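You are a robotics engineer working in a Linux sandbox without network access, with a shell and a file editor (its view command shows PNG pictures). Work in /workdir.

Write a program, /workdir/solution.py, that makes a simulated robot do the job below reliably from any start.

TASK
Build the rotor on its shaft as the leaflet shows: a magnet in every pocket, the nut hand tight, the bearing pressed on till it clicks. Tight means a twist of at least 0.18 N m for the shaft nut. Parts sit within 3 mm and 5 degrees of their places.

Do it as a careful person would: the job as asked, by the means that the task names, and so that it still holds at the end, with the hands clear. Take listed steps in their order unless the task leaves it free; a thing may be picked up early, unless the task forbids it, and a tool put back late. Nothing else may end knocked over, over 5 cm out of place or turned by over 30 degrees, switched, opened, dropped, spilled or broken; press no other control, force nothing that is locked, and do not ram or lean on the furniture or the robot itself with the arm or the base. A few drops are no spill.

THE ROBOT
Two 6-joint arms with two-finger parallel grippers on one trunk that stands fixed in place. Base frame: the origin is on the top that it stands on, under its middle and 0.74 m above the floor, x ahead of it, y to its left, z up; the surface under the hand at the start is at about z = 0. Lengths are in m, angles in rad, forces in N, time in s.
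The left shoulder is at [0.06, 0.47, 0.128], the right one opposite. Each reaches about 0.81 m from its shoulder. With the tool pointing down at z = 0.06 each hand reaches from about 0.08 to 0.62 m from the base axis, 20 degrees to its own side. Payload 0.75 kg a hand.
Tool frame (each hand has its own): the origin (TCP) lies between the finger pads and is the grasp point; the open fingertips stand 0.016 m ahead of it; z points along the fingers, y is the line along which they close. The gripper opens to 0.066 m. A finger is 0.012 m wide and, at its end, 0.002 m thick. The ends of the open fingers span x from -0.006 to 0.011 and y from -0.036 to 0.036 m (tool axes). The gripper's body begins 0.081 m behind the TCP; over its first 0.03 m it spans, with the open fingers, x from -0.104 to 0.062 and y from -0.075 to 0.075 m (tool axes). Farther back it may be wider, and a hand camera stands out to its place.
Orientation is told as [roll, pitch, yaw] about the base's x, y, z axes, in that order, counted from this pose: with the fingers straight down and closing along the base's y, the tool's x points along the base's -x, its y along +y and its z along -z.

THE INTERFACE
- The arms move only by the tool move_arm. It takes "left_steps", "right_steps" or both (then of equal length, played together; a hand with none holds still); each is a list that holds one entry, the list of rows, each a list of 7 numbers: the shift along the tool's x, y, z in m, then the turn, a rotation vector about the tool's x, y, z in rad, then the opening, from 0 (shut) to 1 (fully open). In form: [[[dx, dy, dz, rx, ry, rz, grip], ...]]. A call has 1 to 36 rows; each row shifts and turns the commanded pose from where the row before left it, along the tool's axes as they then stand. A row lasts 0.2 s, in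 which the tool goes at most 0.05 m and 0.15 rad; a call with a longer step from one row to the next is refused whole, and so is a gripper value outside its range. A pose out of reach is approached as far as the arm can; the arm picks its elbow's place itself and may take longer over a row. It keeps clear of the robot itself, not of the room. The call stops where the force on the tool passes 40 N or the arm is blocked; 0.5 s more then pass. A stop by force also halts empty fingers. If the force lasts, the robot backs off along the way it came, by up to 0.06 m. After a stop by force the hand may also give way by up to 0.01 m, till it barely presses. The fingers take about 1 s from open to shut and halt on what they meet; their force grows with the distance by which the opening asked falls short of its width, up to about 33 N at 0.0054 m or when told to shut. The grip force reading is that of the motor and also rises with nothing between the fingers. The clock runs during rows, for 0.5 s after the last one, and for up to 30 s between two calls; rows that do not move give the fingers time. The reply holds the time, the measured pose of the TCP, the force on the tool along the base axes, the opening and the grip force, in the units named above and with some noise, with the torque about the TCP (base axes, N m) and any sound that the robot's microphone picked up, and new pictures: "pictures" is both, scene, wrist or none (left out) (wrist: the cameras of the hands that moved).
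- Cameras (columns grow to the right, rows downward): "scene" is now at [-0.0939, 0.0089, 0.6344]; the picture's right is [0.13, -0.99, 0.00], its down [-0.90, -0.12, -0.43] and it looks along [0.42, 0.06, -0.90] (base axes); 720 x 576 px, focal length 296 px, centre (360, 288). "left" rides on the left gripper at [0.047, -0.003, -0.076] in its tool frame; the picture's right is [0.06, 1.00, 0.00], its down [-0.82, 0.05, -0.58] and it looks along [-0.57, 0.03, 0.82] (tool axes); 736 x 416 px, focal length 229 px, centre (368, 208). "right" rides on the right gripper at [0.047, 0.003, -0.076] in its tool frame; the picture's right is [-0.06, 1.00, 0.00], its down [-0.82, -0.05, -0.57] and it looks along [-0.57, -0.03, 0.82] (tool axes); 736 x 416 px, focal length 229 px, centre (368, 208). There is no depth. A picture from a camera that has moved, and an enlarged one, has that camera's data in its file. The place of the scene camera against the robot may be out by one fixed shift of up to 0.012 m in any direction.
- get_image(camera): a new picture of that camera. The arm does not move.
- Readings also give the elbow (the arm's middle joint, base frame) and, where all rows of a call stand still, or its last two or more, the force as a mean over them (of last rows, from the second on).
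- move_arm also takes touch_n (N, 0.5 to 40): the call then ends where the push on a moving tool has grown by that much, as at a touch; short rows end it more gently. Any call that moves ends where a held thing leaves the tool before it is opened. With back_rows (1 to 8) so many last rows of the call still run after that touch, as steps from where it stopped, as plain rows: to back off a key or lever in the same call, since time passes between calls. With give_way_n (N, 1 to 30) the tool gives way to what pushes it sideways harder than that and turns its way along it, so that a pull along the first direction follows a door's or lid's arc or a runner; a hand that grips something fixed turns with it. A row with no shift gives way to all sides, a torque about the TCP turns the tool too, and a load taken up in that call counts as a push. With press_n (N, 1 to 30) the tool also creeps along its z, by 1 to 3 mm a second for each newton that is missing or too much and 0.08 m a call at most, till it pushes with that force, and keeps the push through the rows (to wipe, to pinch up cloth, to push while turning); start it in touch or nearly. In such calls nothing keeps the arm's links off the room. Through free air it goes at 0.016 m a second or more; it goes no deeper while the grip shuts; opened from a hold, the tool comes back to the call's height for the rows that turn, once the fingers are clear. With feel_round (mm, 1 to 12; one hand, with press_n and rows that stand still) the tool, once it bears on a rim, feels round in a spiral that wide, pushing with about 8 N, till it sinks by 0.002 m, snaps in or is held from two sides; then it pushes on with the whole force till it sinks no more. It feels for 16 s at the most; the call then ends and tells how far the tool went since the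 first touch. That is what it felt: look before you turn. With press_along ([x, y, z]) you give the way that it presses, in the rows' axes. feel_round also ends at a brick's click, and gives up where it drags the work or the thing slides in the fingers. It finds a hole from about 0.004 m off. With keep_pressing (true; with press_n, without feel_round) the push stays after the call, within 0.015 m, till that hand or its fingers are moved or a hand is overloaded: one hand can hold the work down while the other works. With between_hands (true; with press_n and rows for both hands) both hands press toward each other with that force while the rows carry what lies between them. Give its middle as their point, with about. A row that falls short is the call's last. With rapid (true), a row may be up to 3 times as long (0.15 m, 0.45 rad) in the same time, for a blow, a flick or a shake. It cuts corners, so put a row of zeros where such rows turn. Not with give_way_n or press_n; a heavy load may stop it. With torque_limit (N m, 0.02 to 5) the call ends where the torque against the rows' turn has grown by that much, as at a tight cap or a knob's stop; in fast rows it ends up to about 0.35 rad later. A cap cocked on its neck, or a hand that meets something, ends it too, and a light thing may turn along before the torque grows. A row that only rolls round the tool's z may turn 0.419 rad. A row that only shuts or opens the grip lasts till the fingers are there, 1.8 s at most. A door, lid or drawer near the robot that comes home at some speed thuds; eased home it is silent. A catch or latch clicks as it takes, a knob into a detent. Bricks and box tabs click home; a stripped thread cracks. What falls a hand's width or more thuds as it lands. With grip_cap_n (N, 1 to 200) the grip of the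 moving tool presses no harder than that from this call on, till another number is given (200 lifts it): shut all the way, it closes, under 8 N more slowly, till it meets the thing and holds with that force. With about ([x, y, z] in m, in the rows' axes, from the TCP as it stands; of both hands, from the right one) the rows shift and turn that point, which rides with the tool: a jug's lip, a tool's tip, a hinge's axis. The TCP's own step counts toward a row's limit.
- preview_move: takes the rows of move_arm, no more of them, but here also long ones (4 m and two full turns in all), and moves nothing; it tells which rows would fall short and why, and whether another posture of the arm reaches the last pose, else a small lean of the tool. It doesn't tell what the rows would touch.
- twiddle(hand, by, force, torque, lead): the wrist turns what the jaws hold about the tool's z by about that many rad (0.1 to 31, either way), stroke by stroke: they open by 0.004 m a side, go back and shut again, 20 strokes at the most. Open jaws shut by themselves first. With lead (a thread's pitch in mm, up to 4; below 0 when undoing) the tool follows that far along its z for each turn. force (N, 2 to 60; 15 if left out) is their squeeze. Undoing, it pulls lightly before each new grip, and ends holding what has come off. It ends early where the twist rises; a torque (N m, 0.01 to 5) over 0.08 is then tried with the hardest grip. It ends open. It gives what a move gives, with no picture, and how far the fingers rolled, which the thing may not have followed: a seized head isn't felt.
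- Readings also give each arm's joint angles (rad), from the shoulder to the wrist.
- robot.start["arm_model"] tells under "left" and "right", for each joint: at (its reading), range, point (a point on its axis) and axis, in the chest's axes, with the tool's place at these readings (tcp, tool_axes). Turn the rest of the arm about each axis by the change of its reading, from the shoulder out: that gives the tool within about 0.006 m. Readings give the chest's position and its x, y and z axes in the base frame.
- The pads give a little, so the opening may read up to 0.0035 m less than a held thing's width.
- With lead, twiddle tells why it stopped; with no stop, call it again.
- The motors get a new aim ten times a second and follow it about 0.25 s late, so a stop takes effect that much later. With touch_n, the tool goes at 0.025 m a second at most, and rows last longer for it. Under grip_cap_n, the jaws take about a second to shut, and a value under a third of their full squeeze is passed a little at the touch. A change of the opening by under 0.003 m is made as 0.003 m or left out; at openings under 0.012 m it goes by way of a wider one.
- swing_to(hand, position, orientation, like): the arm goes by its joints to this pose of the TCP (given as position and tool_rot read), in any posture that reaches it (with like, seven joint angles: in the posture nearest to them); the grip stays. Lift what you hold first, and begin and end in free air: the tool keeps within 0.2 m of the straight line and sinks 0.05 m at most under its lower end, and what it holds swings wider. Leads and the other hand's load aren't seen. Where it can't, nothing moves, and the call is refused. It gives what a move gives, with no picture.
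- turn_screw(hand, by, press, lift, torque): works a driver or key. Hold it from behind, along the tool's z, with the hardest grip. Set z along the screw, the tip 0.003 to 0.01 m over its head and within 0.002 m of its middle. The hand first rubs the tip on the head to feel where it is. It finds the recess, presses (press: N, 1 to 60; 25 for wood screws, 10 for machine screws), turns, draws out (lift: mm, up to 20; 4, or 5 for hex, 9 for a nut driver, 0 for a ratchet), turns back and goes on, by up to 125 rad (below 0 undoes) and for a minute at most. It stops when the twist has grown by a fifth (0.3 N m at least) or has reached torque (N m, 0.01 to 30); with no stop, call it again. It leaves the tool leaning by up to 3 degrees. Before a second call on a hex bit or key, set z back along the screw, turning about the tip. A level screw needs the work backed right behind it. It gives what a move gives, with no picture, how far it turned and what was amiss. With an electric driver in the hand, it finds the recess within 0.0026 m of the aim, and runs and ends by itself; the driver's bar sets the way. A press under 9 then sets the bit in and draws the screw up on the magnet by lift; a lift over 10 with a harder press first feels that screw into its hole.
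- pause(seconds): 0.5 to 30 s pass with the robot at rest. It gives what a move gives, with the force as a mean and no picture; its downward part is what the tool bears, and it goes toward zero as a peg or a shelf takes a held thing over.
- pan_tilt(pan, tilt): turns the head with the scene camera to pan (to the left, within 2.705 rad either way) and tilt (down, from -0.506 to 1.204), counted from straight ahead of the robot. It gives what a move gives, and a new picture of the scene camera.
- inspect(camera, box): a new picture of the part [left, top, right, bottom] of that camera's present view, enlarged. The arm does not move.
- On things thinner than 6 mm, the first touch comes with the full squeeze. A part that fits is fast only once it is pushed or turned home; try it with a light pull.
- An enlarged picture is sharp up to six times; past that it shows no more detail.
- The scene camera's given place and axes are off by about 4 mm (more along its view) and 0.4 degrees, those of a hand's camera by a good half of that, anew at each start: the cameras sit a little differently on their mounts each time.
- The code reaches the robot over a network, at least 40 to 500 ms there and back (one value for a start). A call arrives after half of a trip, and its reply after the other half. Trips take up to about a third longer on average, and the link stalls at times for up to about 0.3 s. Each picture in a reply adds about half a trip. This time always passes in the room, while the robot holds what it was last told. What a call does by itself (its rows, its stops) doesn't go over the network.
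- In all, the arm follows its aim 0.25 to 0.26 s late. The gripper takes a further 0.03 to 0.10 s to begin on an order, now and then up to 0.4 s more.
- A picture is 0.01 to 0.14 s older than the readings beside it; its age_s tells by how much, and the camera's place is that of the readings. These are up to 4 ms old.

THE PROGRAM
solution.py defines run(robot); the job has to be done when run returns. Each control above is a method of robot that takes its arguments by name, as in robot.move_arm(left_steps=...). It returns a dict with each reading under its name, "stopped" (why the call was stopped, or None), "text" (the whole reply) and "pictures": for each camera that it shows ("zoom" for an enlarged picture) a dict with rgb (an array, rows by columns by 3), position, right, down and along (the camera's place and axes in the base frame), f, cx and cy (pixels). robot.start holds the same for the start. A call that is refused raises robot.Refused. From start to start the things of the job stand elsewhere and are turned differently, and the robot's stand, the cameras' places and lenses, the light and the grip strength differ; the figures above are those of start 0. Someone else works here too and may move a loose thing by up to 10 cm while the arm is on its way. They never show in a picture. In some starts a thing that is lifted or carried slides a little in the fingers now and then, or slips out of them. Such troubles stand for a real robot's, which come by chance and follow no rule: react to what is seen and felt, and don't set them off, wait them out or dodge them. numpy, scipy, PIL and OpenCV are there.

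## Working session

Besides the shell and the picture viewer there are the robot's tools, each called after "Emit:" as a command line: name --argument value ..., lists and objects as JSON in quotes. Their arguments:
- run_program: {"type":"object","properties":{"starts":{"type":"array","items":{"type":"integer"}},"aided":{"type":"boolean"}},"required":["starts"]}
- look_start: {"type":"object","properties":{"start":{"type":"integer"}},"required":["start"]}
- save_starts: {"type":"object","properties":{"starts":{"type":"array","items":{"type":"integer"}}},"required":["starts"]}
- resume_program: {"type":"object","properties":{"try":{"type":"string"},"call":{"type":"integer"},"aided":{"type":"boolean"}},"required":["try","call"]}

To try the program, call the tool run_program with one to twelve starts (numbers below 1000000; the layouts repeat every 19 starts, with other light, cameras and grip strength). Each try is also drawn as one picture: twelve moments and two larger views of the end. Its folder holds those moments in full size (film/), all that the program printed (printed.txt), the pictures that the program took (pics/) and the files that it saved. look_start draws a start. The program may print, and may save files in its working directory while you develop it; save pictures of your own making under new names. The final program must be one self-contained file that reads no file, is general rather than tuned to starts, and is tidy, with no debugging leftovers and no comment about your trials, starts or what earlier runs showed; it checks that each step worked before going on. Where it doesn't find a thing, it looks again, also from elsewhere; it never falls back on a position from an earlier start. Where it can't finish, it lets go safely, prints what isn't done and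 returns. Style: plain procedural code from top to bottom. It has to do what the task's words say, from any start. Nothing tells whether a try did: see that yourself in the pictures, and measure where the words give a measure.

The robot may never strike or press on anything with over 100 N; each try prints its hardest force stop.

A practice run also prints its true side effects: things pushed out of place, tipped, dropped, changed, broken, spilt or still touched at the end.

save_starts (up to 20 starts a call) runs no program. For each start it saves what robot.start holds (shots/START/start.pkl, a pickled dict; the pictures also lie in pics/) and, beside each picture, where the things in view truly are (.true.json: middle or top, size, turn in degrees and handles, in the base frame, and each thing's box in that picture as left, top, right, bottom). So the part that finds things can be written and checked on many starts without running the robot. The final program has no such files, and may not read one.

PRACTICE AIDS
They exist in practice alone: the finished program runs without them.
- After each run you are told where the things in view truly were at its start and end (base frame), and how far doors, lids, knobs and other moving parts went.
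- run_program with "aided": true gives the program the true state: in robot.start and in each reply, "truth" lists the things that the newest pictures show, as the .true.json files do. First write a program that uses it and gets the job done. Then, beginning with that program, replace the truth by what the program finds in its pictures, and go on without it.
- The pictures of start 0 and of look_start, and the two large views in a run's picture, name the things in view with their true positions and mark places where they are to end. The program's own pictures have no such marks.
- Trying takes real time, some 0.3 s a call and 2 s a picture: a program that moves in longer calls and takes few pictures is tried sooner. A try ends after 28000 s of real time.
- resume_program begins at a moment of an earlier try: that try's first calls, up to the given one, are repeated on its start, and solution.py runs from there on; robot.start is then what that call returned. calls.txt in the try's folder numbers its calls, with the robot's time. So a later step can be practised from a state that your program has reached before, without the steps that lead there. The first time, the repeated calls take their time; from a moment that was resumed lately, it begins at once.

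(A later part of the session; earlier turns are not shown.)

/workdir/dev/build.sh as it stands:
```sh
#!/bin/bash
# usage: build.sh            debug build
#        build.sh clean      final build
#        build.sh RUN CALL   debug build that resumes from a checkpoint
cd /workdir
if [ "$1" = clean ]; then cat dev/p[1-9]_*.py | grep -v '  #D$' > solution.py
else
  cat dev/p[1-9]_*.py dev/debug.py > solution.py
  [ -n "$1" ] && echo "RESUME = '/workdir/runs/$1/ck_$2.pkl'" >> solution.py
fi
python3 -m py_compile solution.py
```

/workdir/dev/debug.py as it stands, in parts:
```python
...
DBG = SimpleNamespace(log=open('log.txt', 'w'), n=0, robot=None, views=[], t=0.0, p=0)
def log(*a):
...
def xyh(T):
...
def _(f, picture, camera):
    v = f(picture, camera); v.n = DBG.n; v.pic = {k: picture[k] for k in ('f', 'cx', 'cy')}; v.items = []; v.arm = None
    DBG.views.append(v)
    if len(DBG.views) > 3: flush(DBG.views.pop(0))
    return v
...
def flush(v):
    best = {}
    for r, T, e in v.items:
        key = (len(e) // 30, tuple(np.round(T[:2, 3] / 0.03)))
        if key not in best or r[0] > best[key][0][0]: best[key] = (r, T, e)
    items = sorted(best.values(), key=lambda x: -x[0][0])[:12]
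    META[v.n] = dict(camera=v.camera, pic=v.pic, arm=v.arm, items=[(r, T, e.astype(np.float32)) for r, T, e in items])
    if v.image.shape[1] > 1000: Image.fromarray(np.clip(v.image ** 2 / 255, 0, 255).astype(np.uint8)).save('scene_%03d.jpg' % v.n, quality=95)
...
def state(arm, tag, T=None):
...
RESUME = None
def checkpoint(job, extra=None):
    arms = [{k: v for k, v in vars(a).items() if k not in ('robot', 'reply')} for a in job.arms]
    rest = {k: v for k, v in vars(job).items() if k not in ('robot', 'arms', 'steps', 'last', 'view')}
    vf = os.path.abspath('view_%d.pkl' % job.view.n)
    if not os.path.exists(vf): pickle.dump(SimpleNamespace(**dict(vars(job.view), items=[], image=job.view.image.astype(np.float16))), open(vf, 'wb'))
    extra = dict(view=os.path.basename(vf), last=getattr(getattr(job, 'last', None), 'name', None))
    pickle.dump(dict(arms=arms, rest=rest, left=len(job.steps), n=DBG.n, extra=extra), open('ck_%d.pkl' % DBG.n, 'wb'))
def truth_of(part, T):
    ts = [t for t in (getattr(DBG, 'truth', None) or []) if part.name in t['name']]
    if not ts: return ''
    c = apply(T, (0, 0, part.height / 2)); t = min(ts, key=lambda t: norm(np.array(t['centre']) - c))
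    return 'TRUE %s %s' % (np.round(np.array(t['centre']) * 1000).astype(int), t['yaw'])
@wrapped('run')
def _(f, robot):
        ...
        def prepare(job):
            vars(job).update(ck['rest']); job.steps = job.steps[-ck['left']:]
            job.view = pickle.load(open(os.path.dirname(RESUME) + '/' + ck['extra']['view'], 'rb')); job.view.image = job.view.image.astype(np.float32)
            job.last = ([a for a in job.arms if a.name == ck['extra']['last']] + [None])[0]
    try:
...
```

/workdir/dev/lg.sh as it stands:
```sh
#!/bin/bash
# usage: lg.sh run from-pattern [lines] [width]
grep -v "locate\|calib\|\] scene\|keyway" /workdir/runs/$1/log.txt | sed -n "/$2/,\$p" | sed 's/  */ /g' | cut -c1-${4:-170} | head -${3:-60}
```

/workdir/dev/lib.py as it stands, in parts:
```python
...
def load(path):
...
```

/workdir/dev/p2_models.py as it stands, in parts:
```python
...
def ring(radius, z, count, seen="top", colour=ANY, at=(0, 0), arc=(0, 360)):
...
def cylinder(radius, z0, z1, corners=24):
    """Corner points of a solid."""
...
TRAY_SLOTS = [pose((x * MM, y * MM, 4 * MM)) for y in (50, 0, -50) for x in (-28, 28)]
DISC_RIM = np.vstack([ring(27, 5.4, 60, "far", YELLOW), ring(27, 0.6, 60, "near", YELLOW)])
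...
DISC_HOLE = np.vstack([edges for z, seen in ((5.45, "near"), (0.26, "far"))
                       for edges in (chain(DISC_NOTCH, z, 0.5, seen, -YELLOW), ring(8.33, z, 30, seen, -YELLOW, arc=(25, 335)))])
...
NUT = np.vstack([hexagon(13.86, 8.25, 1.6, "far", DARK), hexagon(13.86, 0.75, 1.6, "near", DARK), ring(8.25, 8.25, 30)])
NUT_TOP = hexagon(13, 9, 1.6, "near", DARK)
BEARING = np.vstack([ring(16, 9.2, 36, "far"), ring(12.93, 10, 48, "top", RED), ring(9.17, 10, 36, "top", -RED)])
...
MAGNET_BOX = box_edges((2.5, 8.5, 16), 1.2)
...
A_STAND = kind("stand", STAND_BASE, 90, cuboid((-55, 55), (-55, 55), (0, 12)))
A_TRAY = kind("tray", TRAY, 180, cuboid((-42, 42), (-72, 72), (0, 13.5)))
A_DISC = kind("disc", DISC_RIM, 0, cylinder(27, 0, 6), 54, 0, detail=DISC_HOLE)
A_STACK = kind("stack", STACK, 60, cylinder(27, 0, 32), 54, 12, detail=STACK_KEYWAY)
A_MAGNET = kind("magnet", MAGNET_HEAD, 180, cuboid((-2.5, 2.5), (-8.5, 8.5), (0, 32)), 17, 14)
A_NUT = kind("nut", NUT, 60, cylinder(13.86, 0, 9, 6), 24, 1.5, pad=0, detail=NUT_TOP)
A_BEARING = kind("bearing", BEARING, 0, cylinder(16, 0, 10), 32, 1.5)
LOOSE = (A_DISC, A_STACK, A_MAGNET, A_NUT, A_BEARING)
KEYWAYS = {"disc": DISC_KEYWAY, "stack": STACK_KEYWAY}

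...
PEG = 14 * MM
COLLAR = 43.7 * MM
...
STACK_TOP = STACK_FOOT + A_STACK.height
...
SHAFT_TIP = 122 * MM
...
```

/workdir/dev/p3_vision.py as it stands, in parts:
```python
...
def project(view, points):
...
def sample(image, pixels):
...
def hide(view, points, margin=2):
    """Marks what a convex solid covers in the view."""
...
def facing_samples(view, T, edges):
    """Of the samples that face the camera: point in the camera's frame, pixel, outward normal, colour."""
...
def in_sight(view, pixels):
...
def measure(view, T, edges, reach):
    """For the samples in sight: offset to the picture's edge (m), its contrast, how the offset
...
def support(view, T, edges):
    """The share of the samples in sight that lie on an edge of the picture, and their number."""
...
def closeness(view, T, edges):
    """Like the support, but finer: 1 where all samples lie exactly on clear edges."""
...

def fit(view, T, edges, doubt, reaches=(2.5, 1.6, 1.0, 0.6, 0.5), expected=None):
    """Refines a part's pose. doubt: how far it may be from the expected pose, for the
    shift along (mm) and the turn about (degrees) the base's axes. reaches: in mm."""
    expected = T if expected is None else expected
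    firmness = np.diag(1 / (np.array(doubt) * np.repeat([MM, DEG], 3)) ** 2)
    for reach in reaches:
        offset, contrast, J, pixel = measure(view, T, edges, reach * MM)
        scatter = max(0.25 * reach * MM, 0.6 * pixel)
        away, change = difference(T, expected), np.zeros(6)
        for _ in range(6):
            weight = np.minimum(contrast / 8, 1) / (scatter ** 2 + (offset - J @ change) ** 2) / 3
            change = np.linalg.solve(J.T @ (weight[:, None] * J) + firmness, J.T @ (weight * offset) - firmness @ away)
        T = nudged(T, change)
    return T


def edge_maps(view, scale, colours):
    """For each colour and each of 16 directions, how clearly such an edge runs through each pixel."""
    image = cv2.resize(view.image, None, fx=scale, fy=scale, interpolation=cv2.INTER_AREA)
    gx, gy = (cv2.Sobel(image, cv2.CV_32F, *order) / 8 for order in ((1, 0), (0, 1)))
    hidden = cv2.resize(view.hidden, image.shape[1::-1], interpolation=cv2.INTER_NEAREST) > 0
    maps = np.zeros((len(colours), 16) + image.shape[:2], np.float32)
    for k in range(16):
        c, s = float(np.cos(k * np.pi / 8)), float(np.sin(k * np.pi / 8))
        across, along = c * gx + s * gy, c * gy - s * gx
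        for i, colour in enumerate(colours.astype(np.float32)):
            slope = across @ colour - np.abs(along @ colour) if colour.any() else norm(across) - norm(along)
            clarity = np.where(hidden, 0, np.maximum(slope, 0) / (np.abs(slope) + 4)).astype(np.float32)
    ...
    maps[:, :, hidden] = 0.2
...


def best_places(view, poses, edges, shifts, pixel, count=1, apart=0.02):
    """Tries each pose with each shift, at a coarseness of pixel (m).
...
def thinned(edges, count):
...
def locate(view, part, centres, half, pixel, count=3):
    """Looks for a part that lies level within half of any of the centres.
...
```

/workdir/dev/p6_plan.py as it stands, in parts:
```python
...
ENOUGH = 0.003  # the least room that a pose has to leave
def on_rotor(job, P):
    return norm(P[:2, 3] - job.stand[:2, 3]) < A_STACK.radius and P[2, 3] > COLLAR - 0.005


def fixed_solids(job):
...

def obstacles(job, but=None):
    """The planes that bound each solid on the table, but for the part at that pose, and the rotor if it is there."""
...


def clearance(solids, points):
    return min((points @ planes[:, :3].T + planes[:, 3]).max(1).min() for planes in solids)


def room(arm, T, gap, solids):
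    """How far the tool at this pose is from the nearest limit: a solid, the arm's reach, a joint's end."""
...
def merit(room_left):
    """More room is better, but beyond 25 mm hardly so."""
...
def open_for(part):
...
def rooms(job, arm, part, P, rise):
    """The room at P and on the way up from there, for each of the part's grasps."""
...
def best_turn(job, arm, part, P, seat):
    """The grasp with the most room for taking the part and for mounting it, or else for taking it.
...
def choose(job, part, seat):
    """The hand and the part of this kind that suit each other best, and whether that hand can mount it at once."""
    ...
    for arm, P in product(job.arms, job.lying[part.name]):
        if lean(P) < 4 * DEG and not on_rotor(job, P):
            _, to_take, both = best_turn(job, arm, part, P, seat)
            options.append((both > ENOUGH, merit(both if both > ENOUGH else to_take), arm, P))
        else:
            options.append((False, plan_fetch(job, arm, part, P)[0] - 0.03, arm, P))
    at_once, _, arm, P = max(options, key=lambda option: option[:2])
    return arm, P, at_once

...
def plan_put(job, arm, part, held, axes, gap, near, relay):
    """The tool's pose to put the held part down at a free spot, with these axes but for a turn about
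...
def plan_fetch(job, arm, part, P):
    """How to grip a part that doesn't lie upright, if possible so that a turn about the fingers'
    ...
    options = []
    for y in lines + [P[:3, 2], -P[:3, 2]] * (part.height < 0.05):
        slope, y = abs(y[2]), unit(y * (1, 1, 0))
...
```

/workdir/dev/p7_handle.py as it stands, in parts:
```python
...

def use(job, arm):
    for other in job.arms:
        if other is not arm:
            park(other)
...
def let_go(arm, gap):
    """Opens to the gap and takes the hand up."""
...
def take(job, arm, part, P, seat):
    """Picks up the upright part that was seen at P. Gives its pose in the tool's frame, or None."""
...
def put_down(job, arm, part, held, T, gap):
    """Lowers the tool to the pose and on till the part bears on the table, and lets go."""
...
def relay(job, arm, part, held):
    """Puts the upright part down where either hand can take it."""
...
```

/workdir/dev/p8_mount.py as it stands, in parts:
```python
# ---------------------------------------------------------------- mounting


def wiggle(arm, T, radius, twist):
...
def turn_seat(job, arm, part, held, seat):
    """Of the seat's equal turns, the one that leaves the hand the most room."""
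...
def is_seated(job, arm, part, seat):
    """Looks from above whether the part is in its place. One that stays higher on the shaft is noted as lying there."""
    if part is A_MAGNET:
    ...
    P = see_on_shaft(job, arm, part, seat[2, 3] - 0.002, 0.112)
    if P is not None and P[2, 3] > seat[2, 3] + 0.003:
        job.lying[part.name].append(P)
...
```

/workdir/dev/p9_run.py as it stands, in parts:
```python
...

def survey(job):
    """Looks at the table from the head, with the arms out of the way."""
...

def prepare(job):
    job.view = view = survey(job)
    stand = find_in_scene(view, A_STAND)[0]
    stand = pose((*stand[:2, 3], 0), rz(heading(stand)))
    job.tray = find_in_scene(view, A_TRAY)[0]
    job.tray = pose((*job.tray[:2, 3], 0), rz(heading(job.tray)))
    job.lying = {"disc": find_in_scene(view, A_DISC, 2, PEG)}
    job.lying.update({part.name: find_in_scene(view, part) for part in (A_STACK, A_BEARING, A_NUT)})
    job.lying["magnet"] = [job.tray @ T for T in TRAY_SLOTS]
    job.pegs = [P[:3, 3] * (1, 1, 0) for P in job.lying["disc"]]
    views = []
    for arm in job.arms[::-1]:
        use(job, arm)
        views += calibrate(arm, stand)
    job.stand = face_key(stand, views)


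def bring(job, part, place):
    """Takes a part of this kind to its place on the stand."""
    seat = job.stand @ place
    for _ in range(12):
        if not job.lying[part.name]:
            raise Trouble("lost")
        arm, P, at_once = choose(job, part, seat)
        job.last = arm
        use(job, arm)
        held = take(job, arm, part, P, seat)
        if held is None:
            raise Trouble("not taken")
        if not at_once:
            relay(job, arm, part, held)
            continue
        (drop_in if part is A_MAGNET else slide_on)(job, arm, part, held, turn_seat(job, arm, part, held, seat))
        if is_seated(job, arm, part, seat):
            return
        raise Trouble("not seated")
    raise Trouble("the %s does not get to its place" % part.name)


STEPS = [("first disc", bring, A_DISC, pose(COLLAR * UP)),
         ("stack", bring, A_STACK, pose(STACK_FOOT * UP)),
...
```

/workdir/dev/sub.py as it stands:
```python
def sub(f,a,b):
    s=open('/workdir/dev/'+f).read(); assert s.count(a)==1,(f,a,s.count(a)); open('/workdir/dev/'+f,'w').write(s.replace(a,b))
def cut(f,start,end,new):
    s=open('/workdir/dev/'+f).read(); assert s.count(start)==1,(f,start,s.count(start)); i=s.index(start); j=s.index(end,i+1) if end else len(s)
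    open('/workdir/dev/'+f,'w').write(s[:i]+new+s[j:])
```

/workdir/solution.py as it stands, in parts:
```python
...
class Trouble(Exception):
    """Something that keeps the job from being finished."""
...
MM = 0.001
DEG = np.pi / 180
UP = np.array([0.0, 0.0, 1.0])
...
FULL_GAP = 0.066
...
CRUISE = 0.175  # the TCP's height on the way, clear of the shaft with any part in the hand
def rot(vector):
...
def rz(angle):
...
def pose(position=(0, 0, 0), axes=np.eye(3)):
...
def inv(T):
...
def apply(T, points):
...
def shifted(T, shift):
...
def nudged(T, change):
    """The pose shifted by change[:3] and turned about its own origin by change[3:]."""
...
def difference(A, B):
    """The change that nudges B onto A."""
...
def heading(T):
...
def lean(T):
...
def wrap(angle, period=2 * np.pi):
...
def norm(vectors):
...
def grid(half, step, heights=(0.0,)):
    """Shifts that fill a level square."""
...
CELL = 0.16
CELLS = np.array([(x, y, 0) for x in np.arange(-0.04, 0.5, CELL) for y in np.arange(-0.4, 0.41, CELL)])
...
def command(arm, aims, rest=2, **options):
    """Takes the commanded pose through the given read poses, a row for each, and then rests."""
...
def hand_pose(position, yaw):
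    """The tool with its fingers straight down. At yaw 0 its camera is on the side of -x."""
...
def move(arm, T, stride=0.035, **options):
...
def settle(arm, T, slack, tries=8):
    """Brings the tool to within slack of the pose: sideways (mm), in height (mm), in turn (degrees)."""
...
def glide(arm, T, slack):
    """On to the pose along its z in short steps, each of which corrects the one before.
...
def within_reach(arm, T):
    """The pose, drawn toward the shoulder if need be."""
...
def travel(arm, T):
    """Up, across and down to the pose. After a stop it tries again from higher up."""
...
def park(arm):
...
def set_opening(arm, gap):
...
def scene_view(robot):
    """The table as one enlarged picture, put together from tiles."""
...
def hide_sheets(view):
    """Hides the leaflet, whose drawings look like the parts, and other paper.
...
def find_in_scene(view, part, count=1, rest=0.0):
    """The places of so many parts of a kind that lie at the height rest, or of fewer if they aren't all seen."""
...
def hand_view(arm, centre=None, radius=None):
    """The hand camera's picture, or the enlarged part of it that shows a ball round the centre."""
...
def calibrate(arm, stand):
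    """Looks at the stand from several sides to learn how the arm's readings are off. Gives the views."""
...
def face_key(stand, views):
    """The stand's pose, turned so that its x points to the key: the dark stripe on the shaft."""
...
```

```bash
cd /workdir; dev/lg.sh 024_start13 "===== tight" 400 150 | grep -v "glide\|turned" | head -48; grep -h "SLIPPED\|>>" runs/024_start2/log.txt runs/023_start0/log.txt | cut -c1-200
```

```text
[423 639s] ===== tightening the nut checkpoint 423
[423 639s] screw right [array([-165., 85.]), array([-60., 165.])]
[424 639s] on shaft nut 0.63 0.81 [ 94.2 -41.7 98.4 179.5 0.4] TRUE [100 -50 102] 179.0
[434 656s] gripped z 114.6 [ 0.1 -0.7 -1.9 -0.4 -0. -0. ] F [-0.35, -2.18, 0.12] gap 23.1
[435 662s] stroke 0 z 96.8 left 8.5
[438 665s] on shaft nut 0.69 0.72 [ 95.9 -41. 96.1 -142.4 0.2] TRUE [100 -50 101] -22.0
[443 677s] gripped z 115.7 [ 0.2 -1.3 0.5 -0.3 -0.1 -0.3] F [0.24, 0.11, 1.13] gap 23.1
[444 683s] stroke 1 z 95.7 left 7.7
[447 685s] on shaft nut 0.51 0.68 [ 95.6 -40.4 96. -138.9 0.4] TRUE [100 -50 100] 160.0
[450 694s] gripped z 115.7 [-0.1 0.3 1. -0.2 -0. -0.7] F [0.22, -1.63, 0.76] gap 23.1
[451 700s] stroke 2 z 95.1 left 7.0
[454 703s] on shaft nut 0.70 0.75 [ 95.6 -40.8 94.4 -136.3 0.2] TRUE [100 -50 99] -16.0
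[458 713s] gripped z 114.5 [-0.1 0.4 0.9 -0.1 0.1 0.2] F [-0.53, -0.2, 1.61] gap 23.1
[459 719s] stroke 3 z 94.0 left 6.2
[462 722s] on shaft nut 0.73 0.78 [ 95.7 -40.7 93.8 -140.5 0.2] TRUE [100 -50 99] 159.0
[464 730s] gripped z 113.5 [ 0.1 -0.6 0.8 -0.2 -0. 0.3] F [-0.07, 0.34, -0.19] gap 23.1
[465 736s] stroke 4 z 93.2 left 5.5
[468 739s] on shaft nut 0.51 0.70 [ 95.6 -40.1 94.2 -136.4 0.3] TRUE [100 -50 98] -17.0
[473 750s] gripped z 112.7 [-0. 0.1 0.2 -0.2 -0. -0. ] F [0.29, 0.73, -0.17] gap 23.1
[474 756s] stroke 5 z 92.9 left 4.7
[477 759s] on shaft nut 0.73 0.72 [ 95.7 -40.9 92.3 -141.5 0.3] TRUE [100 -50 97] 158.0
[485 774s] gripped z 111.0 [ 0.2 -0.7 -0.4 -0.3 0.4 -0. ] F [0.12, 2.75, 0.16] gap 23.1
[486 780s] stroke 6 z 91.9 left 4.0
[489 783s] on shaft nut 0.72 0.76 [ 95.6 -40.9 91.5 -137.4 0.3] TRUE [100 -50 96] -17.0
[492 792s] gripped z 109.2 [-0. -0.1 -1.3 -0.5 0. 0.2] F [-0.04, -1.61, 3.56] gap 23.1
[493 798s] stroke 7 z 90.9 left 3.2
[496 800s] on shaft nut 0.73 0.76 [ 95.7 -41. 90.8 -141.4 0.2] TRUE [100 -50 96] 158.0
[499 810s] gripped z 108.6 [ 0.2 -0. -1. -0.4 -0.2 0.1] F [-0.11, -1.7, 3.73] gap 23.1
[500 816s] stroke 8 z 90.1 left 2.5
[503 819s] on shaft nut 0.71 0.68 [ 95.7 -41.1 90.1 -137.8 0.2] TRUE [100 -50 95] -18.0
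[506 828s] gripped z 108.7 [ 0.1 -0.8 -0.2 -0.2 0.1 -0. ] F [0.45, 0.67, -0.06] gap 23.1
[507 833s] stroke 9 z 89.4 left 1.8
[510 836s] on shaft nut 0.67 0.63 [ 95.8 -41.2 89.4 -133.8 0.2] TRUE [100 -50 94] 166.0
[515 847s] gripped z 108.2 [-0.2 0.4 0. -0.2 -0. 0.2] F [0.27, 4.09, -0.16] gap 23.1
[517 862s] stroke 10 z 88.6 left 1.0
[520 865s] on shaft nut 0.68 0.79 [ 95.8 -40.8 88.5 -139.6 0.4] TRUE [100 -50 93] -20.0
[524 875s] gripped z 107.8 [ 0. -0.8 0.5 0.1 0.1 0.1] F [-0.05, 1.19, -0.51] gap 23.1
[526 890s] stroke 11 z 87.8 left 0.2
[529 894s] on shaft nut 0.69 0.70 [ 95.7 -41.1 87.8 -141.3 0.1] TRUE [100 -50 93] 159.0
[532 903s] gripped z 107.7 [ 0.1 -0.5 1.1 -0.1 0.1 -0.1] F [-0.33, 1.28, 0.01] gap 23.1
[533 907s] >> move_arm ['stopped in row 14 (right hand): the torque grew by the amount asked; the commanded pose is now the measured one']
[534 909s] tighten j6 29.5 0.1 0.0231
[535 910s] tighten j6 30.3 0.17 0.0231
[536 911s] tighten j6 32.0 0.22 0.0231
[537 913s] tighten j6 33.3 0.25 0.0231
[538 914s] tighten j6 35.3 0.27 0.0231
[539 916s] tighten j6 36.9 0.28 0.0231
[540 917s] tighten j6 38.2 0.28 0.0231
[ 46    78s]    >> move_arm ['heard: thud', 'stopped in row 5 (left hand): the held thing left the tool; the commanded pose is now the measured one']
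[ 46    78s] SLIPPED first disc [array([136.8, 125.4, 176.7,  22.3, 179.7]), array([ 268.3, -440. ,  220.8, -167.2,  178.8])]
[147   288s]    >> move_arm ['stopped in row 6 (right hand): the held thing left the tool; the commanded pose is now the measured one']
[147   288s] SLIPPED magnet 1 [array([269.7, 436.4, 226.9, -43.7, 177.5]), array([ 216.6, -142. ,  173.9,   60.3,  179.5])]
```

```bash
cd /workdir; python3 - <<'E'
exec(open('/workdir/dev/sub.py').read())
# ---- vision: fit over several views
cut('p3_vision.py','def fit(','def edge_maps(','''def fit(views, T, edges, doubt, reaches=(2.5, 1.6, 1.0, 0.6, 0.5)):
    """Refines a part's pose in one view or a list of them. doubt: how far it may be off, for
    the shift along (mm) and the turn about (degrees) the base's axes. reaches: in mm."""
    expected, firmness = T, np.diag(1 / (np.array(doubt) * np.repeat([MM, DEG], 3)) ** 2)
    for reach in reaches:
        measures = [measure(view, T, edges, reach * MM) for view in np.atleast_1d(views)]
        offset, contrast, J = (np.concatenate([entry[k] for entry in measures]) for k in range(3))
        scatter = max(0.25 * reach * MM, 0.6 * max(entry[3] for entry in measures))
        away, change = difference(T, expected), np.zeros(6)
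        for _ in range(6):
            weight = np.minimum(contrast / 8, 1) / (scatter ** 2 + (offset - J @ change) ** 2) / 3
            change = np.linalg.solve(J.T @ (weight[:, None] * J) + firmness, J.T @ (weight * offset) - firmness @ away)
        T = nudged(T, change)
    return T


''')
sub('p2_models.py','''KEYWAYS = {''','''ANY_WAY = {  # outlines that hold however the part lies, and whatever it lies on
    "disc": np.vstack([DISC_RIM, DISC_HOLE[norm(DISC_HOLE[:, :2]) < 8.4 * MM]]) * np.repeat((1, 0), (9, 3)),
    "stack": np.vstack([ring(27, 32, 48), ring(27, 31.8, 48, "near"), ring(27, 0, 48, "near"), ring(8.18, 32, 20)]),
    "magnet": MAGNET_BOX,
    "nut": np.vstack([NUT, NUT_TOP]) * np.repeat((1, 0), (9, 3)),
    "bearing": np.vstack([BEARING, ring(16, 0.8, 36, "near")])}
KEYWAYS = {''')
# ---- planning
cut('p6_plan.py','def obstacles(','def clearance(','''def loose_solids(job, but=None):
    return [apply(P, part.solid) for part in LOOSE for P in job.lying[part.name] if P is not but]


def obstacles(job, but=None):
    """The planes that bound each solid on the table, but for the part at that pose, and the rotor if it is there."""
    sizes = [(8.3, 0, 98), (6.3, 0, 123)] + [(28, 0, 88), (16, 0, 111)] * (but is None or not on_rotor(job, but))
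    solids = fixed_solids(job) + loose_solids(job, but) + [apply(job.stand, cylinder(*size)) for size in sizes]
    return [ConvexHull(points).equations for points in solids]


''')
sub('p6_plan.py','''< A_STACK.radius and P[2, 3] > COLLAR - 0.005''','''< 0.045 and P[2, 3] > COLLAR - 0.005''')
cut('p6_plan.py','''        if lean(P) < 4 * DEG and not on_rotor''','''    at_once, _, arm''','''        _, to_take, both = best_turn(job, arm, part, P, seat)
        options.append((both > ENOUGH, merit(both if both > ENOUGH else to_take), arm, P))
''')
sub('p8_mount.py','''    """Looks from above whether the part is in its place. One that stays higher on the shaft is noted as lying there."""''','''    """Looks from above whether the part is in its place."""''')
cut('p8_mount.py','''    if P is not None and P[2, 3] > seat[2, 3] + 0.003:''','''

# ------''','''    return P is not None and P[2, 3] < seat[2, 3] + 0.004
''')
E
git mv 2>/dev/null; mv dev/p9_run.py dev/p9_z_run.py; cat > dev/p9_a_astray.py <<'E'
# ---------------------------------------------------------------- parts that have been moved or dropped


def survey(job, pan=0.0, tilt=1.15):
    """Looks at the table from the head, with the arms out of the way."""
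    for arm in job.arms:
        park(arm)
    job.robot.pan_tilt(pan=pan, tilt=tilt)
    return scene_view(job.robot)


def new_things(job):
    """The places where the head's view differs from its first one, other than by what the work explains."""
    for solid in job.homes + loose_solids(job) + [apply(job.stand, cylinder(28, 40, 112))]:
        hide(job.view, solid, 4)
    points = grid(0.5, 0.002) + (0.2, 0, 0.006)
    side = int(np.sqrt(len(points)))
    first, now = (sample(view.image, project(view, points).reshape(side, side, 2)) for view in (job.first_view, job.view))
    change = cv2.blur(norm(now - first * np.median(now / (first + 1e-6), (0, 1))).astype(np.float32), (3, 3)).ravel()
    new = (change > 14) & in_sight(job.view, project(job.view, points))
    count, labels = cv2.connectedComponents(cv2.dilate(new.reshape(side, side).astype(np.uint8), np.ones((5, 5))))
    blobs = [points[new & (labels.ravel() == k)] for k in range(1, count)]
    return [blob.mean(0) * (1, 1, 0) for blob in blobs if len(blob) > 8]


def viewpoints(job, centre, height):
    """The hand that is best placed to look at the centre, and two poses for it that look from different sides."""
    solids, options = obstacles(job), []
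    for arm, yaw in product(job.arms, np.arange(0, 360, 30) * DEG):
        T = hand_pose(centre + rz(yaw) @ (-0.035, 0, height), yaw)
        past_rotor = np.linspace(centre + 0.005 * UP, apply(T, arm.mount[:3, 3]), 30)[5:]
        blocked = min(clearance(solids, past_rotor) - 0.015, 0) * (centre[2] < COLLAR - 0.005)
        options.append((merit(room(arm, T, FULL_GAP, solids)) + 0.3 * blocked + 0.002 * (arm is job.last), arm, yaw, T))
    pairs = [(min(a[0], b[0]) + 0.3 * a[0], a[1], a[3], b[3]) for a, b in permutations(options, 2)
             if a[1] is b[1] and 50 * DEG < abs(wrap(a[2] - b[2])) < 130 * DEG]
    return max(pairs, key=lambda pair: pair[0])[1:]


def resting(part, centre, leaning, spin):
    """Poses that differ by a turn about the vertical, with the part's middle over the centre and its lowest point as high."""
    turns = [0] if leaning == 0 and part.name not in ("magnet", "nut") else range(0, 360, 10)
    poses = [pose(axes=rz(a * DEG) @ rot((0, leaning * DEG, 0)) @ rz(spin * DEG)) @ pose(-part.height / 2 * UP) for a in turns]
    return [shifted(T, centre - apply(T, part.solid)[:, 2].min() * UP) for T in poses]


def certainty(view, T, edges):
    """The closeness, less where most of the outline is hidden."""
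    return closeness(view, T, edges) * min(1, 2 * support(view, T, edges)[1] / max(1, len(facing_samples(view, T, edges)[0])))


def guesses(view, part, centre, half, heights):
    """The likeliest pose of the part for each way in which it may lean."""
    edges, pixel = ANY_WAY[part.name], 0.0015 if half < 0.05 else 0.002
    spins = {"magnet": range(0, 180, 30 if half < 0.05 else 90), "nut": (0, 30)}.get(part.name, (0,))
    found = []
    for leaning, spin in [(0, 0), *product(range(15, 91, 15) if half < 0.05 else (90,), spins)]:
        T = best_places(view, resting(part, centre, leaning, spin), thinned(edges, 110), grid(half, pixel, heights), pixel)[0]
        T = fit(view, T, edges, (4, 4, 6, 10, 10, 10), (3, 2, 1.5, 1, 0.7, 0.5))
        found.append((certainty(view, T, edges), T))
    return sorted(found, key=lambda entry: -entry[0])[:4]


def look_for(job, part, centre, half, heights=(0, 0.013)):
    """The part's pose, however it lies, if a hand's camera finds it from two sides within half of the centre."""
    arm, *poses = viewpoints(job, centre, 0.06 + max(heights) + max(half, part.height))
    use(job, arm)
    job.last, arm.opening, edges = arm, FULL_GAP, ANY_WAY[part.name]
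    views, found = [], []
    for T in poses:
        travel(arm, within_reach(arm, T))
        command(arm, [])
        views.append(hand_view(arm, centre + (np.mean(heights) + 0.01) * UP, half + part.radius + 0.012))
        for solid in loose_solids(job):
            hide(views[-1], solid, 3)
        found += guesses(views[-1], part, centre, half, heights)
        log('guesses', part.name, centre / MM, half, ['%.2f %s' % (s, xyh(P)) for s, P in found[-4:-2]])  #D
        if max(share for share, _ in found) < 0.3:
            return None
    results = []
    for _, P in found:
        P = fit(views, P, edges, (4, 4, 6, 8, 8, 8), (4, 3, 2, 1.5, 1))
        shares = [certainty(view, fit(view, P, edges, (0.5, 0.5, 0.5, 0.5, 0.5, 0.5), (1.5, 1, 0.6)), edges) for view in views]
        results.append((np.mean(shares) + min(shares), P))
    share, P = max(results, key=lambda entry: entry[0])
    log('look_for', part.name, '%.2f' % share, xyh(P), (apply(P, part.height / 2 * UP) / MM).round(), truth_of(part, P))  #D
    if share < 0.9:
        return None
    return P if P[2, 2] >= 0 else P @ pose(part.height * UP, rot((np.pi, 0, 0)))


def places_to_look(job, part, near, seat):
    """Where the part may be, the likeliest places first: centre, half width and heights of each."""
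    def by_distance(places):
        return sorted((place * (1, 1, 0) for place in places if min(norm(place - arm.points[0]) for arm in job.arms) < 0.66),
                      key=lambda place: norm(place - near))

    if part is A_MAGNET:
        on_stand = job.stand[:3, 3] + STACK_TOP * UP, 0.025, (-0.016, 0)
    else:
        on_stand = seat[:3, 3], 0.009, np.arange(0, SHAFT_TIP - seat[2, 3], 0.012)
    if near[2] > COLLAR and norm(near[:2] - seat[:2, 3]) < 0.05:
        yield on_stand
    elif near[2] < 0.05:
        yield near * (1, 1, 0), 0.025
    job.view = survey(job)
    alike = [P[:3, 3] for _, P in locate(job.view, part, CELLS, CELL / 2, 0.002)] if part is not A_MAGNET else []
    homes = [home.mean(0) for home in job.homes]
    log('new things', np.round(np.array(by_distance(new_things(job))) / MM).tolist(), 'near', near / MM)  #D
    for place in by_distance(new_things(job))[:6] + by_distance([near]) + by_distance(alike) + by_distance(homes)[:4]:
        yield place, 0.025
    yield on_stand
    for cell in by_distance(CELLS):
        yield cell, CELL / 2


def fetch(job, part, P):
    """Grips the part as it lies and puts it on a bare place, upright if it can. Gives where it is then."""
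    worth, T, gap, axes, arm = max(((*plan_fetch(job, arm, part, P), arm) for arm in job.arms), key=lambda plan: plan[0])
    log('fetch', arm.name, '%.3f' % worth, xyh(T), gap, xyh(pose(axes=axes)))  #D
    if worth < -0.01:
        raise Trouble("the %s lies where no hand can grip it" % part.name)
    use(job, arm)
    job.last, arm.opening, edges, setting_up = arm, gap, ANY_WAY[part.name], axes @ P[:3, :3].T
    travel(arm, shifted(T, -0.055 * T[:3, 2]))
    for back, doubt in ((0.055, 0.012), (0.025, 0.004)):
        move(arm, shifted(T, -back * T[:3, 2]), 0.01)
        settle(arm, shifted(T, -back * T[:3, 2]), (1.5, 2, 1), 3)
        view = hand_view(arm, apply(P, part.height / 2 * UP), max(part.radius, part.height / 2) + doubt)
        seen = best_places(view, [P], thinned(edges, 110), grid(doubt, 0.001, np.linspace(-0.7, 0.7, 7) * doubt), 0.001)[0]
        seen = fit(view, seen, edges, (3, 3, 3, 1.5, 1.5, 3), (1.5, 1, 0.6, 0.5))
        log('again', '%.2f' % certainty(view, seen, edges), (difference(seen, P) / U).round(1), truth_of(part, seen))  #D
        if certainty(view, seen, edges) > 0.35:
            shift = apply(seen, part.height / 2 * UP) - apply(P, part.height / 2 * UP)
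            T, P = shifted(T, shift), shifted(P, shift)
    glide(arm, T, 0.8)
    state(arm, 'settled', T)  #D
    set_opening(arm, 0)
    state(arm, 'shut', T)  #D
    if arm.gap < 0.002:
        let_go(arm, gap)
        return P[:3, 3]
    held = inv(arm.tool) @ P
    held[1, 3] -= apply(held, part.height / 2 * UP)[1]
    move(arm, shifted(arm.tool, 0.025 * UP), 0.006, rest=1)
    for turn in (setting_up, np.eye(3)):
        T = plan_put(job, arm, part, held, turn @ P[:3, :3], gap, P[:3, 3], relay=False)
        if T is not None:
            return put_down(job, arm, part, held, T, gap)[:3, 3]
    raise Trouble("there is no room to put the %s down" % part.name)


def recover(job, part, near, seat):
    """Finds the part that was last near there, and sees to it that it stands upright and free on the table."""
    for _ in range(6):
        P = next(filter(lambda P: P is not None, (look_for(job, part, *place) for place in places_to_look(job, part, near, seat))), None)
        if P is None:
            raise Trouble("the %s is nowhere to be seen" % part.name)
        level = pose(P[:3, 3], rz(heading(P)))
        if lean(P) < 6 * DEG and P[2, 3] < 0.008 and max(rooms(job, arm, part, level, 0.025).max() for arm in job.arms) > ENOUGH:
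            job.lying[part.name].append(level)
            return
        try:
            near = fetch(job, part, P)
        except Slipped:
            near = job.last.tool[:3, 3]
    raise Trouble("the %s cannot be stood up" % part.name)


E
python3 - <<'E'
exec(open('/workdir/dev/sub.py').read())
cut('p9_z_run.py','def survey(','STEPS = ','''def prepare(job):
    job.first_view = job.view = view = survey(job)
    job.sheets = hide_sheets(view)
    stand = find_in_scene(view, A_STAND)[0]
    stand = pose((*stand[:2, 3], 0), rz(heading(stand)))
    job.tray = find_in_scene(view, A_TRAY)[0]
    job.tray = pose((*job.tray[:2, 3], 0), rz(heading(job.tray)))
    job.lying = {"disc": find_in_scene(view, A_DISC, 2, PEG)}
    job.lying.update({part.name: find_in_scene(view, part) for part in (A_STACK, A_BEARING, A_NUT)})
    job.lying["magnet"] = [job.tray @ T for T in TRAY_SLOTS]
    job.pegs = [P[:3, 3] * (1, 1, 0) for P in job.lying["disc"]]
    job.homes = loose_solids(job)
    views = []
    for arm in job.arms[::-1]:
        use(job, arm)
        views += calibrate(arm, stand)
    job.stand = face_key(stand, views)


def bring(job, part, place):
    """Takes a part of this kind to its place on the stand."""
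    seat = job.stand @ place
    astray = None
    for _ in range(12):
        if astray is not None or not job.lying[part.name]:
            recover(job, part, job.stand[:3, 3] if astray is None else astray, seat)
        arm, P, at_once = choose(job, part, seat)
        use(job, arm)
        try:
            held = take(job, arm, part, P, seat)
            if held is None:
                let_go(arm, open_for(part))
                astray = P[:3, 3]
            elif not at_once:
                relay(job, arm, part, held)
                astray = None
            else:
                (drop_in if part is A_MAGNET else slide_on)(job, arm, part, held, turn_seat(job, arm, part, held, seat))
                if is_seated(job, arm, part, seat):
                    return
                astray = arm.tool[:3, 3]
        except Slipped:
            log('SLIPPED', xyh(arm.tool))  #D
            astray = arm.tool[:3, 3]
            let_go(arm, open_for(part))
            if norm(astray[:2] - seat[:2, 3]) < 0.02 and is_seated(job, arm, part, seat):
                return
    raise Trouble("the %s does not get to its place" % part.name)


''')
sub('p7_handle.py','''def use(job, arm):
''','''def use(job, arm):
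    job.last = arm
''')
sub('p9_a_astray.py','job.last, arm.opening, edges = arm, FULL_GAP,','arm.opening, edges = FULL_GAP,')
sub('p9_a_astray.py','job.last, arm.opening, edges, setting_up = arm, gap,','arm.opening, edges, setting_up = gap,')
sub('debug.py',"'last', 'view')}","'last', 'view', 'first_view')}")
sub('debug.py','''    vf = os.path.abspath('view_%d.pkl' % job.view.n)
    if not os.path.exists(vf): pickle.dump(SimpleNamespace(**dict(vars(job.view), items=[], image=job.view.image.astype(np.float16))), open(vf, 'wb'))
    extra = dict(view=os.path.basename(vf), last''','''    for v in (job.first_view, job.view):
        vf = os.path.abspath('view_%d.pkl' % v.n)
        if not os.path.exists(vf): pickle.dump(SimpleNamespace(**dict(vars(v), items=[], image=np.round(v.image).astype(np.uint8))), open(vf, 'wb'))
    extra = dict(view='view_%d.pkl' % job.view.n, first_view='view_%d.pkl' % job.first_view.n, last''')
sub('debug.py','''            job.view = pickle.load(open(os.path.dirname(RESUME) + '/' + ck['extra']['view'], 'rb')); job.view.image = job.view.image.astype(np.float32)
''','''            for k in ('view', 'first_view'):
                v = pickle.load(open(os.path.dirname(RESUME) + '/' + ck['extra'][k], 'rb')); v.image = v.image.astype(np.float32); setattr(job, k, v)
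''')
sub('debug.py','''v.items = []; v.arm = None''','''v.items = []; v.arm = None; v.truth = getattr(DBG, 'truth', None)''')
sub('debug.py','''META[v.n] = dict(camera=v.camera,''','''META[v.n] = dict(truth=v.truth, camera=v.camera,''')
sub('debug.py','''    return 'TRUE %s %s' % (np.round(np.array(t['centre']) * 1000).astype(int), t['yaw'])''','''    return 'TRUE %s %s' % (np.round(np.array(t['centre']) * 1000).astype(int), t['yaw']) + (' tilt %s' % t['tilt'] if t.get('tilt') else '')''')
E
cat > tmp/drop.py <<'E'
import traceback
def build(job):
    rng = np.random.default_rng(int(abs(job.lying['stack'][0][0, 3]) * 1e6) + SEED)
    for name in ORDER:
        part = [p for p in LOOSE if p.name == name][0]
        seat = job.stand @ pose(COLLAR * UP)
        log('=====', 'drop', name, 'checkpoint', DBG.n); checkpoint(job)
        try:
            P = job.lying[name][-1 if name != 'magnet' else rng.integers(len(job.lying[name]))]
            arm = max(job.arms, key=lambda a: rooms(job, a, part, P, 0.025).max())
            use(job, arm)
            try:
                held = take(job, arm, part, P, seat)
                if held is None:
                    log('NOT TAKEN'); let_go(arm, open_for(part)); near = P[:3, 3]
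                else:
                    s = rng.uniform(-0.4, 0.85)
                    goal = arm.tool[:3, 3] + max(s, 0) * (seat[:3, 3] - arm.tool[:3, 3]) + np.r_[rng.normal(0, 0.012, 2), 0]
                    goal[2] = CRUISE if s > 0 else rng.uniform(0.08, CRUISE)
                    travel(arm, within_reach(arm, pose(goal, rot(np.r_[rng.normal(0, 0.06, 2), 0]) @ arm.tool[:3, :3])))
                    set_opening(arm, open_for(part)); raise Slipped
            except Slipped:
                near = arm.tool[:3, 3]; let_go(arm, open_for(part))
            log('DROPPED', near / MM); t0, n0 = DBG.t, DBG.n
            recover(job, part, near, seat)
            log('RECOVERED', xyh(job.lying[name][-1]), truth_of(part, job.lying[name][-1]), DBG.t - t0, DBG.n - n0); print(name, 'ok', DBG.n - n0, end='; ')
        except Exception as e:
            log('FAILED', traceback.format_exc()); print(name, 'FAILED', e, end='; '); break
E
sed -i 's/p\[1-9\]_\*.py/p[1-9]_*.py/' dev/build.sh; dev/build.sh; cat tmp/drop.py >> solution.py; echo "SEED=0; ORDER=['magnet','disc','magnet','stack','nut','bearing']" >> solution.py; python3 -m py_compile solution.py
```

```text
(no output)
```

Emit:
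run_program --starts '[3,9]' --aided true

```text
start 3: the program ran to its end; ended at 113 s after 68 calls; force stops 0; side effects: none; picture: runs/025_start3/film.png
truly, at the start (base frame, m): lamination stack middle [0.286, 0.175, 0.016], turned -36.0 degrees; brass end disc middle [0.165, 0.142, 0.017], turned -120.0 degrees; brass end disc middle [0.167, 0.238, 0.017], turned -44.0 degrees; magnet blank middle [0.172, -0.14, 0.02], turned -90.0 degrees; magnet blank middle [0.172, -0.19, 0.02], turned -90.0 degrees; magnet blank middle [0.172, -0.24, 0.02], turned -90.0 degrees; magnet blank middle [0.228, -0.14, 0.02], turned -90.0 degrees; magnet blank middle [0.228, -0.19, 0.02], turned -90.0 degrees; magnet blank middle [0.228, -0.24, 0.02], turned -90.0 degrees; shaft nut middle [0.36, -0.293, 0.005], turned -162.0 degrees; rotor bearing middle [0.319, 0.057, 0.005], turned -38.0 degrees; rotor leaflet middle [0.513, -0.037, 0.133], turned -87.0 degrees
truly, at the end (base frame, m): lamination stack middle [0.286, 0.175, 0.016], turned -36.0 degrees; brass end disc middle [0.165, 0.142, 0.017], turned -120.0 degrees; brass end disc middle [0.167, 0.238, 0.017], turned -44.0 degrees; magnet blank middle [0.174, -0.098, 0.006], turned 32.0 degrees; magnet blank middle [0.172, -0.19, 0.02], turned -90.0 degrees; magnet blank middle [0.172, -0.24, 0.02], turned -90.0 degrees; magnet blank middle [0.228, -0.14, 0.02], turned -90.0 degrees; magnet blank middle [0.228, -0.19, 0.02], turned -90.0 degrees; magnet blank middle [0.228, -0.24, 0.02], turned -90.0 degrees; rotor bearing middle [0.319, 0.057, 0.005], turned -38.0 degrees; clipboard middle [0.465, 0.46, 0.009], turned -95.0 degrees; rotor leaflet middle [0.513, -0.037, 0.133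], turned -87.0 degrees
magnet FAILED can't multiply sequence by non-int of type 'numpy.bool';

start 9: the program ran to its end; ended at 124 s after 70 calls; force stops 0; side effects: none; picture: runs/025_start9/film.png
truly, at the start (base frame, m): lamination stack middle [0.207, 0.169, 0.016], turned 51.0 degrees; brass end disc middle [0.115, 0.092, 0.017], turned -120.0 degrees; brass end disc middle [0.115, 0.188, 0.017], turned -40.0 degrees; magnet blank middle [0.122, -0.19, 0.02], turned -90.0 degrees; magnet blank middle [0.122, -0.24, 0.02], turned -90.0 degrees; magnet blank middle [0.122, -0.29, 0.02], turned -90.0 degrees; magnet blank middle [0.178, -0.19, 0.02], turned -90.0 degrees; magnet blank middle [0.178, -0.24, 0.02], turned -90.0 degrees; magnet blank middle [0.178, -0.29, 0.02], turned -90.0 degrees; shaft nut middle [0.259, -0.305, 0.005], turned -159.0 degrees; rotor bearing middle [0.217, 0.019, 0.005], turned 178.0 degrees; rotor leaflet middle [0.412, -0.137, 0.133], turned -83.0 degrees
truly, at the end (base frame, m): lamination stack middle [0.207, 0.169, 0.016], turned 51.0 degrees; brass end disc middle [0.115, 0.092, 0.017], turned -120.0 degrees; brass end disc middle [0.115, 0.188, 0.017], turned -40.0 degrees; magnet blank middle [0.122, -0.19, 0.02], turned -90.0 degrees; magnet blank middle [0.122, -0.24, 0.02], turned -90.0 degrees; magnet blank middle [0.122, -0.29, 0.02], turned -90.0 degrees; magnet blank middle [0.178, -0.19, 0.02], turned -90.0 degrees; magnet blank middle [0.131, -0.358, 0.003], turned -95.0 degrees; magnet blank middle [0.178, -0.29, 0.02], turned -90.0 degrees; shaft nut middle [0.259, -0.305, 0.005], turned -159.0 degrees; rotor bearing middle [0.217, 0.019, 0.005], turned 178.0 degrees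; clipboard middle [0.415, 0.41, 0.009], turned -95.0 degrees; rotor leaflet middle [0.412, -0.137, 0.133], turned -83.0 degrees
magnet FAILED can't multiply sequence by non-int of type 'numpy.bool';
```

```bash
cd /workdir; python3 - <<'E'
exec(open('/workdir/dev/sub.py').read())
sub('p6_plan.py','''    sizes = [(8.3, 0, 98), (6.3, 0, 123)] + [(28, 0, 88), (16, 0, 111)] * (but is None or not on_rotor(job, but))
''','''    sizes = [(8.3, 0, 98), (6.3, 0, 123)]
    if but is None or not on_rotor(job, but):
        sizes += [(28, 0, 88), (16, 0, 111)]
''')
sub('p6_plan.py',"* (part.height < 0.05):",":")
sub('p6_plan.py',"[P[:3, 2], -P[:3, 2]] :","[P[:3, 2], -P[:3, 2]]:")
E
for r in 025_start3 025_start9; do dev/lg.sh $r DROPPED 30 220 | grep -v glide; done; grep -A8 "\[540" runs/024_start13/log.txt | cut -c1-150; python3 dev/show.py 025_start3 $(grep guesses runs/025_start3/log.txt | sed 's/\[ *\([0-9]*\).*/\1/' | head -4) -c 2 -s 0.8 -k 1;  dev/build.sh; cat tmp/drop.py >> solution.py; echo "SEED=0; ORDER=['magnet','disc','magnet','stack','nut','bearing']" >> solution.py
```

```text
[ 51 86s] DROPPED [ 185.15 -156.21 101.58]
[ 59 91s] new things [[179.0, -96.0, 0.0], [-99.0, 496.0, 0.0]] near [ 185.15 -156.21 101.58]
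[ 63 98s] guesses magnet [178.71 -96.1 0. ] 0.025 ['0.72 [171.6 -85.1 6.4 -62.5 78. ]', '0.70 [162.6 -61.8 20.6 92.6 41.1]']
[ 68 113s] guesses magnet [178.71 -96.1 0. ] 0.025 ['0.64 [ 160.8 -131.8 11.1 173.2 44.7]', '0.63 [169. -83.7 7.2 -30.8 76.5]']
[ 68 113s] look_for magnet 1.25 [171.4 -82.6 2.1 -59.8 80.3] [180. -96. 5.] TRUE [174 -98 6] 32.0 tilt 100
[ 68 113s] FAILED Traceback (most recent call last):
 File "solution.py", line 1756, in build
 recover(job, part, near, seat)
 ~~~~~~~^^^^^^^^^^^^^^^^^^^^^^^
 File "solution.py", line 1536, in recover
 near = fetch(job, part, P)
 File "solution.py", line 1491, in fetch
 worth, T, gap, axes, arm = max(((*plan_fetch(job, arm, part, P), arm) for arm in job.arms), key=lambda plan: plan[0])
 ~~~^^^^^^^^^^^^^^^^^^^^^^^^^^^^^^^^^^^^^^^^^^^^^^^^^^^^^^^^^^^^^^^^^^^^^^^^^^^^^^^^^^^^^^^
 File "solution.py", line 1491, in <genexpr>
 worth, T, gap, axes, arm = max(((*plan_fetch(job, arm, part, P), arm) for arm in job.arms), key=lambda plan: plan[0])
 ~~~~~~~~~~^^^^^^^^^^^^^^^^^^^
 File "solution.py", line 982, in plan_fetch
 for y in lines + [P[:3, 2], -P[:3, 2]] * (part.height < 0.05):
 ~~~~~~~~~~~~~~~~~~~~~~^~~~~~~~~~~~~~~~~~~~~~
TypeError: can't multiply sequence by non-int of type 'numpy.bool'

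[ 51 86s] DROPPED [ 184.11 -235.22 178.47]
[ 60 89s] new things [[133.0, -354.0, 0.0]] near [ 184.11 -235.22 178.47]
[ 64 101s] guesses magnet [ 132.59 -354.01 0. ] 0.025 ['0.86 [ 107.6 -370.5 0.8 22.2 75. ]', '0.78 [ 120.1 -388.8 -6. -126.7 41.6]']
[ 70 123s] guesses magnet [ 132.59 -354.01 0. ] 0.025 ['0.75 [ 119.3 -354.3 2.4 -8.6 92.8]', '0.74 [ 152.3 -364.4 -10.2 -156.5 91.1]']
[ 70 123s] look_for magnet 1.24 [ 119.3 -356. -1.1 -8.9 86.7] [ 135. -357. -0.] TRUE [ 131 -358 3] -95.0 tilt 90
[ 70 123s] FAILED Traceback (most recent call last):
 File "solution.py", line 1756, in build
 recover(job, part, near, seat)
 ~~~~~~~^^^^^^^^^^^^^^^^^^^^^^^
 File "solution.py", line 1536, in recover
 near = fetch(job, part, P)
 File "solution.py", line 1491, in fetch
 worth, T, gap, axes, arm = max(((*plan_fetch(job, arm, part, P), arm) for arm in job.arms), key=lambda plan: plan[0])
 ~~~^^^^^^^^^^^^^^^^^^^^^^^^^^^^^^^^^^^^^^^^^^^^^^^^^^^^^^^^^^^^^^^^^^^^^^^^^^^^^^^^^^^^^^^
 File "solution.py", line 1491, in <genexpr>
 worth, T, gap, axes, arm = max(((*plan_fetch(job, arm, part, P), arm) for arm in job.arms), key=lambda plan: plan[0])
 ~~~~~~~~~~^^^^^^^^^^^^^^^^^^^
 File "solution.py", line 982, in plan_fetch
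 for y in lines + [P[:3, 2], -P[:3, 2]] * (part.height < 0.05):
 ~~~~~~~~~~~~~~~~~~~~~~^~~~~~~~~~~~~~~~~~~~~~
TypeError: can't multiply sequence by non-int of type 'numpy.bool'

[540   917s] tighten j6 38.2 0.28 0.0231
[541   918s] tighten j6 39.8 0.31 0.0234
[542   920s] tighten j6 41.3 0.41 0.0234
[542   920s] stroke 12 z 87.6 left -0.0
[547   927s] ===== bearing checkpoint 547
[551   934s]   locate bearing ['0.98 [ 224.1 -341.8   -0.3    0. ]', '0.06 [ 231.5 -321.1   -0.2   -0. ]', '0.04 [ 243.3 -352.3    0.    -0. ]']
[551   934s] lying bearing 0.98 [ 224.1 -341.8   -0.3    0.     0.1] TRUE [ 228 -351    5] -149.0
[555   938s]   locate bearing ['0.99 [ 223.8 -342.    -0.1   -0. ]']
[555   938s] lying bearing 0.99 [ 223.8 -342.    -0.1   -0.     0. ] TRUE [ 228 -351    5] -149.0
```

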